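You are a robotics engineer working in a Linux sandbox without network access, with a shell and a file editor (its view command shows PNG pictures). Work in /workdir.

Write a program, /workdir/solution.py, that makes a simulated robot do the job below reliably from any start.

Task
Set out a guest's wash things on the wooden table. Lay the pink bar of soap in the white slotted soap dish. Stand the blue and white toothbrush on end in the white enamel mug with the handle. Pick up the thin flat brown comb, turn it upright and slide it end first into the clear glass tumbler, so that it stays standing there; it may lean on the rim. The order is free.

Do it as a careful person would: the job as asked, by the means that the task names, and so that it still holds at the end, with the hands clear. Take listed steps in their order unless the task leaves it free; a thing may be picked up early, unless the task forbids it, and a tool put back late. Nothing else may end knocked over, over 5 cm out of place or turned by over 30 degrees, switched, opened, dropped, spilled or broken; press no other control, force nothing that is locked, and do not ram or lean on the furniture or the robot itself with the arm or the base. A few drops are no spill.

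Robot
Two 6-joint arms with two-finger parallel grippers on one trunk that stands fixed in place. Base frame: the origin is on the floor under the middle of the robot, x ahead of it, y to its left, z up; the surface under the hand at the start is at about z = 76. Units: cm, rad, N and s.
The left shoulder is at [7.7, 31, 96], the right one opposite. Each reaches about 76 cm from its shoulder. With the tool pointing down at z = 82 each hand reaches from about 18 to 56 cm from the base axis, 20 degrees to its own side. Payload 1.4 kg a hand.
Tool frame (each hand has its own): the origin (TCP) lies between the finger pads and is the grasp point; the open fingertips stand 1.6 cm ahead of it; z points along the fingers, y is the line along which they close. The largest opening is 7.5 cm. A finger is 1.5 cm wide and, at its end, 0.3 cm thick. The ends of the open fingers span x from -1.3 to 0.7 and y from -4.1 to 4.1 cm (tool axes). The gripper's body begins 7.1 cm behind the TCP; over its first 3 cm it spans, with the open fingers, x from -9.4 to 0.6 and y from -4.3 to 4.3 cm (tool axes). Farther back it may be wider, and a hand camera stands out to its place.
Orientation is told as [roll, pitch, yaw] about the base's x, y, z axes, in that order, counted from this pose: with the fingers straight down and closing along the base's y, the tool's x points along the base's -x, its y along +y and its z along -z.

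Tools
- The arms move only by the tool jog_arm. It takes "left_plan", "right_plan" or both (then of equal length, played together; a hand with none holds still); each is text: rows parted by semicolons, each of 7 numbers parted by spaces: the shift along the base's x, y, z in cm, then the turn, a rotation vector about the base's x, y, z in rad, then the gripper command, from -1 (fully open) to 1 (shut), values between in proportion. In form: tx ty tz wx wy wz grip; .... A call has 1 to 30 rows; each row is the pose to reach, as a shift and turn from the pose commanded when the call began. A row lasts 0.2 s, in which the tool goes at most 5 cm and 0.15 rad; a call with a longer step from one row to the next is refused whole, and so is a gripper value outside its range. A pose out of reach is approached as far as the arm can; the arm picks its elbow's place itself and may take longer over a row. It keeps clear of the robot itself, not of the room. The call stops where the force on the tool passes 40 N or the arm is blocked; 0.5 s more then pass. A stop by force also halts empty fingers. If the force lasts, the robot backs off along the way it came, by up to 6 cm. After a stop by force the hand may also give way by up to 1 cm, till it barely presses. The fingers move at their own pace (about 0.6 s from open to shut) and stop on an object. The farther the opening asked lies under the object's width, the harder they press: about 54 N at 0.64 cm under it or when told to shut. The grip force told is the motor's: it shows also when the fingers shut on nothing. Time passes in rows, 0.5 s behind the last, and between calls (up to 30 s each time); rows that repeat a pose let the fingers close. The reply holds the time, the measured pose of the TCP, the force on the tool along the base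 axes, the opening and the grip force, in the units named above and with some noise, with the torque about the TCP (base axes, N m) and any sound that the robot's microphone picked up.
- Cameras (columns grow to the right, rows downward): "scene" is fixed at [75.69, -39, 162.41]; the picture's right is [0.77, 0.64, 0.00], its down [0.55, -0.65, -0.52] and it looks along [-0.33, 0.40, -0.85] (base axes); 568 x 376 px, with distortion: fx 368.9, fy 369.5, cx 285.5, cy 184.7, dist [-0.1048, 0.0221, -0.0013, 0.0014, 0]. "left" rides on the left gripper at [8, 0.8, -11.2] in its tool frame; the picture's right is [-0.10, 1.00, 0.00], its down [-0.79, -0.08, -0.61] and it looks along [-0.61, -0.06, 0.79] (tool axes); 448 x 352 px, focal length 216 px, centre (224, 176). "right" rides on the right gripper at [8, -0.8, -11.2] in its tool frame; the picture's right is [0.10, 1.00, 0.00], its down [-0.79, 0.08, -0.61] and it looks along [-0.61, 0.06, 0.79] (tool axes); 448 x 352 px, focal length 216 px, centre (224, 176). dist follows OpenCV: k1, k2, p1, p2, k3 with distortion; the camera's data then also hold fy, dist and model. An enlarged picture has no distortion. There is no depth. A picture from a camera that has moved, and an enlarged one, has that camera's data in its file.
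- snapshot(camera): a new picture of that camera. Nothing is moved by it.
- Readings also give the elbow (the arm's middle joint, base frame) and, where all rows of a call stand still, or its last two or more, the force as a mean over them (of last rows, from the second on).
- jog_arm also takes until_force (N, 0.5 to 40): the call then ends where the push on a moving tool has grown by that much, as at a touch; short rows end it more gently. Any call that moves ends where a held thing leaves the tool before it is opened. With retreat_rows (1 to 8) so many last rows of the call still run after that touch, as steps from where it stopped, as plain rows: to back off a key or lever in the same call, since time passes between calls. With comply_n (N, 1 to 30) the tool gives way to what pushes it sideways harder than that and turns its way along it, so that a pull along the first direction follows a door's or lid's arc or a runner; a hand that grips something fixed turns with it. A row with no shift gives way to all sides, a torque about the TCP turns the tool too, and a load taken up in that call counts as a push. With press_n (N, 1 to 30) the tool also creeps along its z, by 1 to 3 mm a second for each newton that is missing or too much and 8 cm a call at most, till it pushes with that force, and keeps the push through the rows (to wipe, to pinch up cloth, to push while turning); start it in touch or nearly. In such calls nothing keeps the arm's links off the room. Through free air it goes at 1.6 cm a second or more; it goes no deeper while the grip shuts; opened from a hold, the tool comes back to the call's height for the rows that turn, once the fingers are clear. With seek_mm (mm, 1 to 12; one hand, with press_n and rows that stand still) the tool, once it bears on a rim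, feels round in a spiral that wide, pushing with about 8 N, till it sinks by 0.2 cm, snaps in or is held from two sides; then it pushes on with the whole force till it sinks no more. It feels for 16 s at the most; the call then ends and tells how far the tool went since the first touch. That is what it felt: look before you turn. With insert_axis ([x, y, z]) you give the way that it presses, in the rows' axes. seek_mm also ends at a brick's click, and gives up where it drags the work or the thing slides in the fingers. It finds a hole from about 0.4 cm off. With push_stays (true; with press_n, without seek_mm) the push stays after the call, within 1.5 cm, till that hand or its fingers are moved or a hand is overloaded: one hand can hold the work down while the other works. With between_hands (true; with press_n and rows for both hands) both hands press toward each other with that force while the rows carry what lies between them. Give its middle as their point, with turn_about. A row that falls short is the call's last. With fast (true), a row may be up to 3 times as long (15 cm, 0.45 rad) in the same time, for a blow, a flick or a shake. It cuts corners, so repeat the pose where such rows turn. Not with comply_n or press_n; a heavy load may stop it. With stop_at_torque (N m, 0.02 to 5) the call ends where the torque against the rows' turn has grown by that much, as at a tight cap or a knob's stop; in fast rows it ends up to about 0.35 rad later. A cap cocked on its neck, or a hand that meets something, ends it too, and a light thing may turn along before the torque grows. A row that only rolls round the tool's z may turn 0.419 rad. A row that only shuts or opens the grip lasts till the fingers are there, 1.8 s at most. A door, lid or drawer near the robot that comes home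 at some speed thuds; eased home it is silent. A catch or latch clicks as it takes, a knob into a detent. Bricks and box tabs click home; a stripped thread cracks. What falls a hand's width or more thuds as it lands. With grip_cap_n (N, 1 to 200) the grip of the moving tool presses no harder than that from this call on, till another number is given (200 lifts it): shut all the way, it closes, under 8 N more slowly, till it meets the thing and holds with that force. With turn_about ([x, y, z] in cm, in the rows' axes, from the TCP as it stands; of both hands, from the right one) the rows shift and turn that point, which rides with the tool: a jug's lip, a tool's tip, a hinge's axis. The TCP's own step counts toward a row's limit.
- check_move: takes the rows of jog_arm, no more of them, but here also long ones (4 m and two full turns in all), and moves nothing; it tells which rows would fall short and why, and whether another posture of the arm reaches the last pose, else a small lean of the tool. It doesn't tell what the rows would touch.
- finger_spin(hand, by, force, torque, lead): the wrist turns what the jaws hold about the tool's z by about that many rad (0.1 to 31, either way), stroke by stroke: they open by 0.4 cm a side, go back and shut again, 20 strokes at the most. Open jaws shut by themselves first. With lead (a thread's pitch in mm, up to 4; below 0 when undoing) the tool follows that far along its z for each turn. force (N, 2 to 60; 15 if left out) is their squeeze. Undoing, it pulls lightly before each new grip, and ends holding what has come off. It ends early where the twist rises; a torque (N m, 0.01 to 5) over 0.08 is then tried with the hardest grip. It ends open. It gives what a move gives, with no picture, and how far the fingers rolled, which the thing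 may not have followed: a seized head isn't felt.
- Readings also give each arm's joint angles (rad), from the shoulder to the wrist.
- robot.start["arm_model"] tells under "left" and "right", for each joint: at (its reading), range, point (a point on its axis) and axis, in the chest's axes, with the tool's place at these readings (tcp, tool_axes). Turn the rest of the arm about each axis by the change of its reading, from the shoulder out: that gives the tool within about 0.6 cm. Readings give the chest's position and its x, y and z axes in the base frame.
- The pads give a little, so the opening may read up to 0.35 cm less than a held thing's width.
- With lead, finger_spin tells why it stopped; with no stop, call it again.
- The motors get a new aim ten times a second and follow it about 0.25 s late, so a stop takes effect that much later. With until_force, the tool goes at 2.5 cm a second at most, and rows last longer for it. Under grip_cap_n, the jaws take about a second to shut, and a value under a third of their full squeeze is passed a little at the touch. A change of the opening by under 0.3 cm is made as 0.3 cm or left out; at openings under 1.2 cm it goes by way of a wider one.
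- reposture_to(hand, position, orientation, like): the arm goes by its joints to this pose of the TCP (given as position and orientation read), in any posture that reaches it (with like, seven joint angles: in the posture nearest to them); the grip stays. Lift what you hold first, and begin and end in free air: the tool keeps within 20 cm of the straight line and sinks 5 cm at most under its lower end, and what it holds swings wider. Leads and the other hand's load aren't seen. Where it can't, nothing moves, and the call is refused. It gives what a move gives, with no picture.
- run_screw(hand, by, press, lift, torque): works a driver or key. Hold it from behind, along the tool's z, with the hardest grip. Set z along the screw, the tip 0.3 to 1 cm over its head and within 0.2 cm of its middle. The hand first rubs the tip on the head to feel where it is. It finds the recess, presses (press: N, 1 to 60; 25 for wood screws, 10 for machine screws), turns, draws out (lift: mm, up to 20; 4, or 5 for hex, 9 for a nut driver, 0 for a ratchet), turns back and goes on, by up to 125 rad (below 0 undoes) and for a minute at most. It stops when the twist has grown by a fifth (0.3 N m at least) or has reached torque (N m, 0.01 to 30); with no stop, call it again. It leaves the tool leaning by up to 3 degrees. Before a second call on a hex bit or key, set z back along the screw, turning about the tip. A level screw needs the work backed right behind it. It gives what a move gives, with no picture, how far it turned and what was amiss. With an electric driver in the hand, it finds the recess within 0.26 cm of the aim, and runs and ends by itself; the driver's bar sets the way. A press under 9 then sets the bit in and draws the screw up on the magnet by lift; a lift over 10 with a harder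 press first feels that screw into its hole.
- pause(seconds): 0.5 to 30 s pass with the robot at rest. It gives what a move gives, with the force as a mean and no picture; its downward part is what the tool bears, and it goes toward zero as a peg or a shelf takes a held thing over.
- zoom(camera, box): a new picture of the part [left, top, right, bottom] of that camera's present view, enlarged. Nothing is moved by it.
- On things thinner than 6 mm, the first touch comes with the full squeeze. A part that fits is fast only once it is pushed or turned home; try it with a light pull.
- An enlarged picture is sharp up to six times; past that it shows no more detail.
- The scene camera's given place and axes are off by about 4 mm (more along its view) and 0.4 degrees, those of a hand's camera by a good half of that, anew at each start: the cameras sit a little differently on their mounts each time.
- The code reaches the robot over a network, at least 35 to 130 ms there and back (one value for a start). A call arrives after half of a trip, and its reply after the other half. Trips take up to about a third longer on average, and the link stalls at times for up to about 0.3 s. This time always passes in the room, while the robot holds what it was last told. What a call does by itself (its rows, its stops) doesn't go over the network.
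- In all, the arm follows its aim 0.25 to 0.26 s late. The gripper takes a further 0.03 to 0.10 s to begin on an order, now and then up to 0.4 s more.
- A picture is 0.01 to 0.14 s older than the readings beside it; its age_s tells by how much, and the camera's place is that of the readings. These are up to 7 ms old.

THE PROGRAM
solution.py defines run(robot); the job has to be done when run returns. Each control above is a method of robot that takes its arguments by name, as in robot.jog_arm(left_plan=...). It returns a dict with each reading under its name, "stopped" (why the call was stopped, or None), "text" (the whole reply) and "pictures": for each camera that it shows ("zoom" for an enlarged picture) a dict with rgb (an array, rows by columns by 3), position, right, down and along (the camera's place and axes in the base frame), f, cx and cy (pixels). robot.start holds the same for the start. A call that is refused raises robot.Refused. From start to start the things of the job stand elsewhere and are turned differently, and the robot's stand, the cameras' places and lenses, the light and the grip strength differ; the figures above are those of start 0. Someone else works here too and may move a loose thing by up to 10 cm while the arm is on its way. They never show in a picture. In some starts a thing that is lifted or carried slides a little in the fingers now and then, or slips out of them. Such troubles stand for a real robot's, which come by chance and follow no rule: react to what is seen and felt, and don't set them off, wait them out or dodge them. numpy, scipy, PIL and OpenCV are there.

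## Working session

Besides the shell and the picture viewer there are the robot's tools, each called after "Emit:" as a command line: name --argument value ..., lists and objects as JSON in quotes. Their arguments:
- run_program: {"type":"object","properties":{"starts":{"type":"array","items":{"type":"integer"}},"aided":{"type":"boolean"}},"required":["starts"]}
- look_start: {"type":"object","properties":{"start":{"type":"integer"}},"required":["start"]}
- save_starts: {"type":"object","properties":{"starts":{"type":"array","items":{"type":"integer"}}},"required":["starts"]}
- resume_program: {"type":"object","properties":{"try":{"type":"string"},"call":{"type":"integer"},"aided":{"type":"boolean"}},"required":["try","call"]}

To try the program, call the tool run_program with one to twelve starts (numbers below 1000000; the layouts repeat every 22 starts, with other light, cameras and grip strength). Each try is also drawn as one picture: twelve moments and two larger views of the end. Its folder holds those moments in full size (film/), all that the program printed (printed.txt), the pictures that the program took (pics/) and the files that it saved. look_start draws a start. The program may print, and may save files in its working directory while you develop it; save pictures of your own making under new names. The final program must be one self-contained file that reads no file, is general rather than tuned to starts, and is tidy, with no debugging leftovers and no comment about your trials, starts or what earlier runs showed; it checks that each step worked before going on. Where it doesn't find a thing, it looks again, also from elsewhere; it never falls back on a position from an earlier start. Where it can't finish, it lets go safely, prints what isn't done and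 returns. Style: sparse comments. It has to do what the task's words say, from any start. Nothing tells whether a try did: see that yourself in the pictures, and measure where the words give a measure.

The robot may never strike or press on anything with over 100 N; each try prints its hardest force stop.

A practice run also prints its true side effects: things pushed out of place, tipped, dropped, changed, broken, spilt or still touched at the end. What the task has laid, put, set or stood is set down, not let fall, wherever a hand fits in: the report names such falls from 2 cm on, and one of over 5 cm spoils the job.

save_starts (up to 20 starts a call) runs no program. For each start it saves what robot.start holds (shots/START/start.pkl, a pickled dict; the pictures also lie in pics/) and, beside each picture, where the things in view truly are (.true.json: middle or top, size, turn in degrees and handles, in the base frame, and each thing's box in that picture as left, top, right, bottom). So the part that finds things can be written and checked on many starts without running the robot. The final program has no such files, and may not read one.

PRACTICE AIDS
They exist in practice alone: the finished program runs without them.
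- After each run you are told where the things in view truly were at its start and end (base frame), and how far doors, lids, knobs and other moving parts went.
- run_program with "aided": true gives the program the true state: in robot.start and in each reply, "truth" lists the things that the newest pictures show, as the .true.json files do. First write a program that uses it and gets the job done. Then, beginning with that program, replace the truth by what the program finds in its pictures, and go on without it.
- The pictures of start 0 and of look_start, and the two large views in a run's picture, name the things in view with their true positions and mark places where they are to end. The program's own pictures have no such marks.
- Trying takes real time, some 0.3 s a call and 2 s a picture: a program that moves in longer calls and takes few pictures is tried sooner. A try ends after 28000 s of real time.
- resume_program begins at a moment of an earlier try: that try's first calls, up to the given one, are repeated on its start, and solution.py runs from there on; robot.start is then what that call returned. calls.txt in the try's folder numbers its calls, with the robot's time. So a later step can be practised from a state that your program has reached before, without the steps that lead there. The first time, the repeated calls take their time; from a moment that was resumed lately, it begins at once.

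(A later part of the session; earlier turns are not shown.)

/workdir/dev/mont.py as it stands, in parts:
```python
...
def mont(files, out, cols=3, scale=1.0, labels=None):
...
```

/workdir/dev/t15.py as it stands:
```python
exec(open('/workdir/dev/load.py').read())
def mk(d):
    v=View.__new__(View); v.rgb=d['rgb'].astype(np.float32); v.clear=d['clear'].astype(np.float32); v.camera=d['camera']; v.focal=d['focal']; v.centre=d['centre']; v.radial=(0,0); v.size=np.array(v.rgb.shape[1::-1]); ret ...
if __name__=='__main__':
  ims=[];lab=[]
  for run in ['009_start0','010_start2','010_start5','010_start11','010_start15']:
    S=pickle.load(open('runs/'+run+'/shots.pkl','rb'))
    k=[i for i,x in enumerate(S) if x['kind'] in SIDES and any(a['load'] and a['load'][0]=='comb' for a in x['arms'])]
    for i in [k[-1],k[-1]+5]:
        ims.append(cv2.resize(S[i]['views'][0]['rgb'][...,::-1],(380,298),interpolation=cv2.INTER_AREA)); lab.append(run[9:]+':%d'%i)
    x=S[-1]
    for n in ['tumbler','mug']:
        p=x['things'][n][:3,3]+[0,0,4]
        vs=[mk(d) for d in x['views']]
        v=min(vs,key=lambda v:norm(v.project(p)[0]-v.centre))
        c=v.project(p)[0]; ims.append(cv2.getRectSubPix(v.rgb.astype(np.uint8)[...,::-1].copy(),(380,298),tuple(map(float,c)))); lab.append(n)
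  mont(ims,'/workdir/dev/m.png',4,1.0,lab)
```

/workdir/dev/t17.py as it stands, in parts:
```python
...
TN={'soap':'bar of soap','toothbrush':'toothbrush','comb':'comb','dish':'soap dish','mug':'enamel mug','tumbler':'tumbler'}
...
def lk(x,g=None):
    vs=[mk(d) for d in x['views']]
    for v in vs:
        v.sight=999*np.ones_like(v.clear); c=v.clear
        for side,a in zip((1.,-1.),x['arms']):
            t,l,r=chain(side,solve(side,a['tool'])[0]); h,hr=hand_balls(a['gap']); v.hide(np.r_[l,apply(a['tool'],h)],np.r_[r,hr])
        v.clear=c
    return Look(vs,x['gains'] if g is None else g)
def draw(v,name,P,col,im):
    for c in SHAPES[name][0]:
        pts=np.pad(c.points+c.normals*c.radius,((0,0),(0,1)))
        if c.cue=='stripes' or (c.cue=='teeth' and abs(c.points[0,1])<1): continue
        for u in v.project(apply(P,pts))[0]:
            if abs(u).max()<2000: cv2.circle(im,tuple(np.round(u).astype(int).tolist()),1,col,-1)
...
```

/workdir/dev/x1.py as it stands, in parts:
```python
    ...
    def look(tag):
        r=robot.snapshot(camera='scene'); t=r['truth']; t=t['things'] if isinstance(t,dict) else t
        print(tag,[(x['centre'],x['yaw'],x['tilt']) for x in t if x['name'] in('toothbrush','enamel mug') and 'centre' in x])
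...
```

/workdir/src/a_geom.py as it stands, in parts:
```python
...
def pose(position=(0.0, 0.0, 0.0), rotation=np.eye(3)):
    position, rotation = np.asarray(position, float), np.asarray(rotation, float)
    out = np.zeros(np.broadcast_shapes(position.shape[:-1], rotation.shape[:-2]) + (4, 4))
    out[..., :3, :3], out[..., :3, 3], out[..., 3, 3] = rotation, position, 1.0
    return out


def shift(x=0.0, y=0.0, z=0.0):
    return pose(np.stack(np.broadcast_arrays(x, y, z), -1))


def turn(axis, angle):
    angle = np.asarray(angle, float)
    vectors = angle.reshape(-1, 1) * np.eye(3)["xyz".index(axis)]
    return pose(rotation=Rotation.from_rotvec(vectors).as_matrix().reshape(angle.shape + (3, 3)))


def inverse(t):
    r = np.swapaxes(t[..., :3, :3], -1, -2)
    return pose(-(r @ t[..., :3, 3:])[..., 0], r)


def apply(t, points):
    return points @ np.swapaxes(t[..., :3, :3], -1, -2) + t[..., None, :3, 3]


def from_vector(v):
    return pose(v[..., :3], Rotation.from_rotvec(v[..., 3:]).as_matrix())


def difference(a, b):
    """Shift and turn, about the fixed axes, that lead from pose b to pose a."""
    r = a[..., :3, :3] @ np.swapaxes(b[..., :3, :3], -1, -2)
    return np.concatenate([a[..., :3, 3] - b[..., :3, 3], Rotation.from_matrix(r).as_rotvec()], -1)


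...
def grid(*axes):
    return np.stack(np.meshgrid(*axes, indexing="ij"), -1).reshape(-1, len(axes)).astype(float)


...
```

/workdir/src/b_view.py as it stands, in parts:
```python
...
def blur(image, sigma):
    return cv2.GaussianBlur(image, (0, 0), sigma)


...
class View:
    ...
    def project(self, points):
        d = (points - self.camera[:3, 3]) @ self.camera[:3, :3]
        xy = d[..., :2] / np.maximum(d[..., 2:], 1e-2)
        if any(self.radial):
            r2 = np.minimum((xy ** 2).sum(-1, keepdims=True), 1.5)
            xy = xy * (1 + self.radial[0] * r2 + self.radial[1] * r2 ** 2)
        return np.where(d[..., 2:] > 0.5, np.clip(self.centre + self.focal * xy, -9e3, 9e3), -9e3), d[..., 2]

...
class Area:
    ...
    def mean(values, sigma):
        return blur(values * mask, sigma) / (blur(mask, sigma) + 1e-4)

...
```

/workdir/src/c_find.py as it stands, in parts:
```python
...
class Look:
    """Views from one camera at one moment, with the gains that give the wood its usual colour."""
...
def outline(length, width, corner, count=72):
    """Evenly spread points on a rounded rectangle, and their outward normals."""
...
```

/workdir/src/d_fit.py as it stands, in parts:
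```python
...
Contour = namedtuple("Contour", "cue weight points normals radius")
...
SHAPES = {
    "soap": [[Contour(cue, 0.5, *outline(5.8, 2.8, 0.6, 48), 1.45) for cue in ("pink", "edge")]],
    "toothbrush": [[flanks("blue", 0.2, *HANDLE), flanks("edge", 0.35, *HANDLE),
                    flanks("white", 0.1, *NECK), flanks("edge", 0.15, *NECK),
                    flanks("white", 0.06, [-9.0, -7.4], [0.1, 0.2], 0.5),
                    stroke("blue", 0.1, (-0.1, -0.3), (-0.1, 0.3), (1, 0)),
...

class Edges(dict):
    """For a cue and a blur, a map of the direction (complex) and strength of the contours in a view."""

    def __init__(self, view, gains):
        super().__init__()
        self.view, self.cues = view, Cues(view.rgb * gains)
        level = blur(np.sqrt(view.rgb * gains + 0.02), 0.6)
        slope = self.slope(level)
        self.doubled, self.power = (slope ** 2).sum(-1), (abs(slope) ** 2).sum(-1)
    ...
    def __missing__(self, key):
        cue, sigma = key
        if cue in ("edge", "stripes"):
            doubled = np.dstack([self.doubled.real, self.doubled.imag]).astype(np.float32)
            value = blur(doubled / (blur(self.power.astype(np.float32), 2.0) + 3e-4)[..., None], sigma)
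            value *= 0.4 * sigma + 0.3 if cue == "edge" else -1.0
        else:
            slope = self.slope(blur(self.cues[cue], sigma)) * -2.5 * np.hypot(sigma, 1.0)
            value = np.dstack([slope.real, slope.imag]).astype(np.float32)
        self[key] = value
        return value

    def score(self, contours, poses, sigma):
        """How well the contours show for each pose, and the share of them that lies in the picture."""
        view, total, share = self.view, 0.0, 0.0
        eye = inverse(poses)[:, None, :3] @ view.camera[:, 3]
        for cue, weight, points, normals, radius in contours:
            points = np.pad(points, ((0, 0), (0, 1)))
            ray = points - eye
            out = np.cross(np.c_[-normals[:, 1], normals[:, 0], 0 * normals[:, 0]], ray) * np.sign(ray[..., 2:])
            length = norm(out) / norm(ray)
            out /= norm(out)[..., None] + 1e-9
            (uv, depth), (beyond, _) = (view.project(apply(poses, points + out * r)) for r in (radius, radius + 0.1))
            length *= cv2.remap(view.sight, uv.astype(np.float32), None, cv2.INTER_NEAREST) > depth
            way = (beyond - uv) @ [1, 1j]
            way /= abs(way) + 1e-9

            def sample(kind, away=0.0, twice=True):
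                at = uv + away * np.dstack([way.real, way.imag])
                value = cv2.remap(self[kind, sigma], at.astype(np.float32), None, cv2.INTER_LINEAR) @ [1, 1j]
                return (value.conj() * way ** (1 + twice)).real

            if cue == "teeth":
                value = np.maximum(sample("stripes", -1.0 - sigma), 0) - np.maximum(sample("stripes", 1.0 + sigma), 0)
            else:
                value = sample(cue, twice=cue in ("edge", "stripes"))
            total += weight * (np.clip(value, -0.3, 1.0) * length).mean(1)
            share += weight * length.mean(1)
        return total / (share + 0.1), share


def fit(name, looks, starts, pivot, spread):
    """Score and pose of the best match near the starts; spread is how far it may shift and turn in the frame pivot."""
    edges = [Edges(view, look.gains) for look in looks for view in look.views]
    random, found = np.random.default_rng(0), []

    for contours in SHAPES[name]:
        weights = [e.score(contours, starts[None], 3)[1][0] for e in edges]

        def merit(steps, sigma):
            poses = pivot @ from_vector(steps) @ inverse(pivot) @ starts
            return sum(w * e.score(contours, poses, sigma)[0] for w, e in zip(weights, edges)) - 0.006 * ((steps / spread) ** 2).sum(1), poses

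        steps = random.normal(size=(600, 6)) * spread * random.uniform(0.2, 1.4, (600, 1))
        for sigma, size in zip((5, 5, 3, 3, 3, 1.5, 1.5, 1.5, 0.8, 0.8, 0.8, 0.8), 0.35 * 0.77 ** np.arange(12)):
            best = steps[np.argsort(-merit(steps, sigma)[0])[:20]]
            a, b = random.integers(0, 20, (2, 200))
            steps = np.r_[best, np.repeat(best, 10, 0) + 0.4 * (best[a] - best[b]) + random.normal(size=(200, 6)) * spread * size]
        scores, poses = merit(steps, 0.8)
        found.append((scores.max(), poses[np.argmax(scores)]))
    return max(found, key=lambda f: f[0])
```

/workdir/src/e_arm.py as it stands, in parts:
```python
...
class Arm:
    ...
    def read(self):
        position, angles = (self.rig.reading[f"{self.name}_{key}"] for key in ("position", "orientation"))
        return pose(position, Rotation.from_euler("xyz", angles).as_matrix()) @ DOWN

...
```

```bash
cd /workdir && python - <<'E'
p='src/d_fit.py'; s=open(p).read()
old=s[s.index('def fit('):]
new='''def fit(name, looks, nominal, pivot, spread, seeds=None):
    """The match (0 to 1) and the pose that fit best; spread is how far it may shift and turn in the frame pivot."""
    edges = [Edges(view, look.gains) for look in looks if look for view in look.views]
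    random, found = np.random.default_rng(0), []

    def poses(steps):
        return pivot @ from_vector(steps) @ inverse(pivot) @ nominal

    for contours in SHAPES[name]:
        if seeds is None:
            steps = random.normal(size=(600, 6)) * spread * random.uniform(0.1, 1.4, (600, 1))
        else:
            steps = difference(inverse(pivot) @ seeds @ inverse(nominal) @ pivot, np.eye(4))
        weights = np.array([e.score(contours, poses(steps[::7]), 3)[1].mean() for e in edges])
        for sigma, size in zip((5, 5, 3, 3, 3, 1.5, 1.5, 1.5, 0.8, 0.8, 0.8, 0.8, 0.8), 0.35 * 0.77 ** np.arange(13)):
            scores = weights @ [e.score(contours, poses(steps), sigma)[0] for e in edges]
            order = np.argsort(0.006 * ((steps / spread) ** 2).sum(1) - scores)[:20]
            best, (a, b) = steps[order], random.integers(0, 20, (2, 200))
            noise = random.normal(size=(200, 6)) * np.minimum(spread, [0.8, 0.8, 0.8, 0.15, 0.15, 0.25]) * size
            steps = np.r_[best, np.repeat(best, 10, 0) + 0.4 * (best[a] - best[b]) * random.integers(0, 2, (200, 1)) + noise]
        found.append((scores[order[0]] / max(weights.sum(), 0.3), poses(best[0])))
    return max(found, key=lambda f: f[0])


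def fit_in_hand(name, looks, tool, held):
    score, where = fit(name, looks, tool @ held, tool @ shift(z=1.0), np.array([0.7, 0.12, 0.25, 0.025, 0.2, 0.025]))
    return score, inverse(tool) @ where


def fit_in_home(name, looks, home):
    floor = shift(*home[:2, 3], TABLE + FLOORS[HOMES[name]])
    if name == "soap":
        nominal = floor @ shift(z=SOAP[2] / 2) @ pose(rotation=home[:3, :3])
        return fit(name, looks, nominal, nominal, np.array([1.5, 1.2, 0.5, 0.15, 0.15, 0.25]))
    upright = turn("y", -np.pi / 2) @ shift(SIZES[name][0] / 2)
    heading, tilt, skew = grid(np.arange(48) * np.pi / 24, np.radians(np.arange(0, 45, 4)), [0, -0.15, 0.15, -0.3, 0.3]).T
    foot = np.maximum(PLAY[name] - 7.8 * np.tan(tilt), -PLAY[name])
    seeds = floor @ turn("z", heading) @ shift(PLAY[name]) @ turn("z", skew) @ shift(foot - PLAY[name]) @ turn("y", tilt) @ upright
    return fit(name, looks, floor @ upright, floor, np.array([3.0, 3.0, 0.15, 0.8, 0.8, 9.0]), seeds)
'''
s=s.replace(old,new); open(p,'w').write(s)
E
cat > dev/t19.py <<'E'
import sys; a=sys.argv; sys.argv=['x']; exec(open('/workdir/dev/t17.py').read()); sys.argv=a
D=[]
for run in sys.argv[1:]:
    S=pickle.load(open(run+'/shots.pkl','rb'))
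    k=next(i for i,x in enumerate(S) if len(x['things'])==6); P=S[k]['things']['soap']
    for x in S[:9]:
        l=lk(x)
        for v in l.views:
            uv,d=v.project(P[:3,3])
            if (uv>50).all() and (uv<v.size-50).all() and v.clear[int(uv[1]),int(uv[0])]>0 and (d<45 or x['kind']=='table'): D.append((Edges(v,l.gains),P))
print(len(D))
st=grid([-.2,0,.2],[-.2,0,.2],[-.1,0,.1],[0],[0],[-.03,0,.03])
def f(p):
    L,W,c,r=p; C=[Contour(cue,0.5,*outline(L-2*r,W-2*r,min(c,(W-2*r)/2),48),r) for cue in ('pink','edge')]
    return np.mean([e.score(C,P@from_vector(st),1.5)[0].max() for e,P in D])
print(f([8.7,5.7,.6,1.45]))
r=optimize.minimize(lambda p:-f(p),[8.7,5.7,.6,1.45],method='Nelder-Mead',options=dict(maxfev=80,initial_simplex=np.array([8.7,5.7,.6,1.45])+np.r_[np.zeros((1,4)),np.diag([.3,.3,.4,.2])])); print(r.x,r.fun)
E
R="runs/009_start0 runs/010_start2 runs/010_start3 runs/010_start5 runs/010_start11 runs/010_start15"; python dev/t19.py $R
```

```text
20
0.8230298863208991
[8.78 5.53 0.56 1.78] -0.8447686226205974
```

```bash
cd /workdir && sed -i 's/\*outline(5.8, 2.8, 0.6, 48), 1.45)/*outline(5.45, 2.3, 0.55, 48), 1.65)/' src/d_fit.py && sed -i 's/^TILTS = .*/TILTS = {"toothbrush": (5.0, 22.0), "comb": (7.0, 18.0)}/; s/^PLAY = .*/PLAY = {"toothbrush": 3.25, "comb": 2.8}/' src/f_plan.py && cat > dev/t20.py <<'E'
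import sys; a=sys.argv; sys.argv=['x']; exec(open('/workdir/dev/t17.py').read()); sys.argv=a
ims=[];lab=[]
def crop(l,p,r=150):
    vs=[v for v in l.views]; v=max(vs,key=lambda v:np.minimum(v.project(p)[0],v.size-v.project(p)[0]).min()); return Look([v],l.gains)
for name in sys.argv[1].split(','):
 for run in sys.argv[2:]:
    S=pickle.load(open(run+'/shots.pkl','rb'))
    k=[i for i,x in enumerate(S) if any(a['load'] and a['load'][0]==name for a in x['arms'])][-1]
    H=S[k+1]['things'][HOMES[name]]; p=H[:3,3]+[0,0,5]
    g=[x['gains'] for x in S[:9] if x['kind']==S[k+1]['kind']][-1]
    h,sc=lk(S[k+1],g),lk(S[k+2]); o='%s %s '%(name,run[9:]); t=time.time()
    for tag,looks in (('h',[h]),('s',[sc]),('hs',[h,sc]),('end',[lk(S[-1])])):
        s,Q=fit_in_home(name,looks,H); o+=' %s %.2f/%.0f'%(tag,s,np.degrees(np.arcsin(abs(Q[2,0]))))
        if tag=='hs':
            for l in looks:
                v=l.views[0]; im=v.rgb.astype(np.uint8)[...,::-1].copy(); draw(v,name,Q,(0,255,0),im); ims.append(cv2.resize(im,(380,298) if im.shape[1]<500 else (380,252),interpolation=cv2.INTER_AREA)); lab.append(run[14:])
    o+=' true %s  neg:'%S[-1]['truth'].get(TN[name],[0,0,'?'])[2]
    for x in S[:9]:
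        l=crop(lk(x),p); v=l.views[0]; uv=v.project(p)[0]
        if (uv>40).all() and (uv<v.size-40).all() and v.clear[int(uv[1]),int(uv[0])]>0: o+=' %.2f'%fit_in_home(name,[l],H)[0]
    print(o)
mont(ims[:24],'/workdir/dev/m.png',4,1.0,lab[:24])
E
R="runs/009_start0 runs/010_start2 runs/010_start3 runs/010_start5 runs/010_start11 runs/010_start15"; time python dev/t20.py comb,toothbrush,soap $R
```

```text
comb start0  h 0.52/58 s 0.45/58 hs 0.31/58 end 0.35/57 true 57  neg: 0.50 0.36 0.36 0.44 0.29
comb start2  h 0.70/74 s 0.45/79 hs 0.49/80 end 0.40/79 true 80  neg: 0.31 0.34 0.40
comb start3  h 0.52/79 s 0.16/78 hs 0.47/79 end 0.44/84 true 78  neg: 0.48 0.29 0.36
comb start5  h 0.46/66 s 0.36/78 hs 0.40/79 end 0.34/78 true 78  neg: 0.44 0.25 0.41 0.34
comb start11  h 0.51/45 s 0.53/63 hs 0.49/57 end 0.39/55 true 57  neg: 0.42 0.36 0.33
comb start15  h 0.43/36 s 0.40/57 hs 0.28/80 end 0.38/57 true 80  neg: 0.44 0.20
toothbrush start0  h 0.59/50 s 0.57/50 hs 0.54/49 end 0.45/48 true 47  neg: 0.20 0.45 0.12 0.29 0.23 0.17
toothbrush start2  h 0.18/82 s 0.55/46 hs 0.36/47 end 0.52/47 true 47  neg: 0.19 0.24
toothbrush start3  h 0.57/51 s 0.54/59 hs 0.44/50 end 0.52/59 true 47  neg: 0.17 0.19 0.14 0.21 0.15
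toothbrush start5  h 0.69/51 s 0.65/48 hs 0.66/48 end 0.66/47 true 47  neg: 0.19 0.14 0.16 0.16 0.17
toothbrush start11  h 0.52/49 s 0.20/49 hs 0.28/47 end 0.16/47 true 47  neg: 0.23 0.14 0.17 0.25
toothbrush start15  h 0.39/81 s 0.21/88 hs 0.26/81 end 0.21/84 true 81  neg: 0.22 0.13 0.13 0.21
soap start0  h 0.70/1 s 0.60/2 hs 0.58/0 end 0.79/6 true 0  neg: 0.20 0.24 0.28
soap start2  h 0.64/2 s 0.75/3 hs 0.61/4 end 0.72/5 true 0  neg: 0.25 0.24 0.23 0.21 0.21
soap start3  h 0.58/3 s 0.50/3 hs 0.47/1 end 0.75/1 true 0  neg: 0.23 0.25 0.25
soap start5  h 0.70/1 s 0.58/1 hs 0.59/1 end 0.74/1 true 0  neg: 0.31 0.32 0.30 0.27 0.25
soap start11  h 0.68/1 s 0.41/1 hs 0.51/1 end 0.74/5 true 11  neg: 0.27 0.22 0.18 0.33
soap start15  h 0.67/5 s 0.61/6 hs 0.55/5 end 0.79/4 true 11  neg: 0.29 0.29 0.28
real	1m37.842s
user	1m36.755s
sys	0m2.477s
```

```bash
cd /workdir && python - <<'E'
p='src/d_fit.py'; s=open(p).read()
s=s.replace('''            value = blur(doubled / (blur(self.power.astype(np.float32), 2.0) + 3e-4)[..., None], sigma)
            value *= 0.4 * sigma + 0.3 if cue == "edge" else -1.0
''','''            power = blur(self.power.astype(np.float32), 2.0)[..., None]
            value = blur(doubled / (power + FL[0]) * (0.4 * sigma + 0.3) if cue == "edge" else -doubled / (power + FL[1]), sigma)
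''').replace("class Edges(","FL=[4e-4,1e-3]\nclass Edges(")
s=s.replace('def score(self, contours, poses, sigma):','def score(self, contours, poses, sigma, above):')
s=s.replace('''None, cv2.INTER_NEAREST) > depth
''','''None, cv2.INTER_NEAREST) > depth
            length *= apply(poses, points)[..., 2] > above
''')
s=s.replace("seeds=None):","seeds=None, above=0.0):").replace("poses(steps[::7]), 3)","poses(steps[::7]), 3, above)").replace("poses(steps), sigma)","poses(steps), sigma, above)")
s=s.replace("9.0]), seeds)",'9.0]), seeds, TABLE + 9.0 * (name == "comb"))')
open(p,'w').write(s)
E
R="runs/009_start0 runs/010_start2 runs/010_start3 runs/010_start5 runs/010_start11 runs/010_start15"; time python dev/t20.py comb,toothbrush $R
```

```text
comb start0  h 0.45/58 s 0.35/58 hs 0.36/57 end 0.25/58 true 57  neg: 0.36 0.25 0.32 0.32 0.33
comb start2  h 0.69/75 s 0.44/80 hs 0.46/74 end 0.39/80 true 80  neg: 0.34 0.26 0.22
comb start3  h 0.46/78 s 0.07/75 hs 0.45/78 end 0.38/74 true 78  neg: 0.35 0.28 0.25
comb start5  h 0.44/66 s 0.31/77 hs 0.40/78 end 0.27/78 true 78  neg: 0.31 0.25 0.13 0.22
comb start11  h 0.47/47 s 0.61/60 hs 0.49/57 end 0.63/56 true 57  neg: 0.33 0.25 0.28
comb start15  h 0.37/82 s 0.27/55 hs 0.29/80 end 0.24/79 true 80  neg: 0.30 0.29
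toothbrush start0  h 0.58/49 s 0.57/50 hs 0.53/50 end 0.44/48 true 47  neg: 0.20 0.45 0.11 0.29 0.22 0.18
toothbrush start2  h 0.29/85 s 0.55/47 hs 0.36/46 end 0.52/47 true 47  neg: 0.19 0.24
toothbrush start3  h 0.56/51 s 0.54/60 hs 0.43/50 end 0.52/59 true 47  neg: 0.17 0.19 0.14 0.21 0.15
toothbrush start5  h 0.68/50 s 0.65/48 hs 0.66/47 end 0.66/48 true 47  neg: 0.20 0.14 0.16 0.16 0.17
toothbrush start11  h 0.51/49 s 0.20/47 hs 0.27/47 end 0.20/43 true 47  neg: 0.23 0.13 0.23 0.24
toothbrush start15  h 0.39/81 s 0.18/68 hs 0.25/86 end 0.16/85 true 81  neg: 0.22 0.13 0.13 0.22
real	1m30.263s
user	1m28.993s
sys	0m2.172s
```

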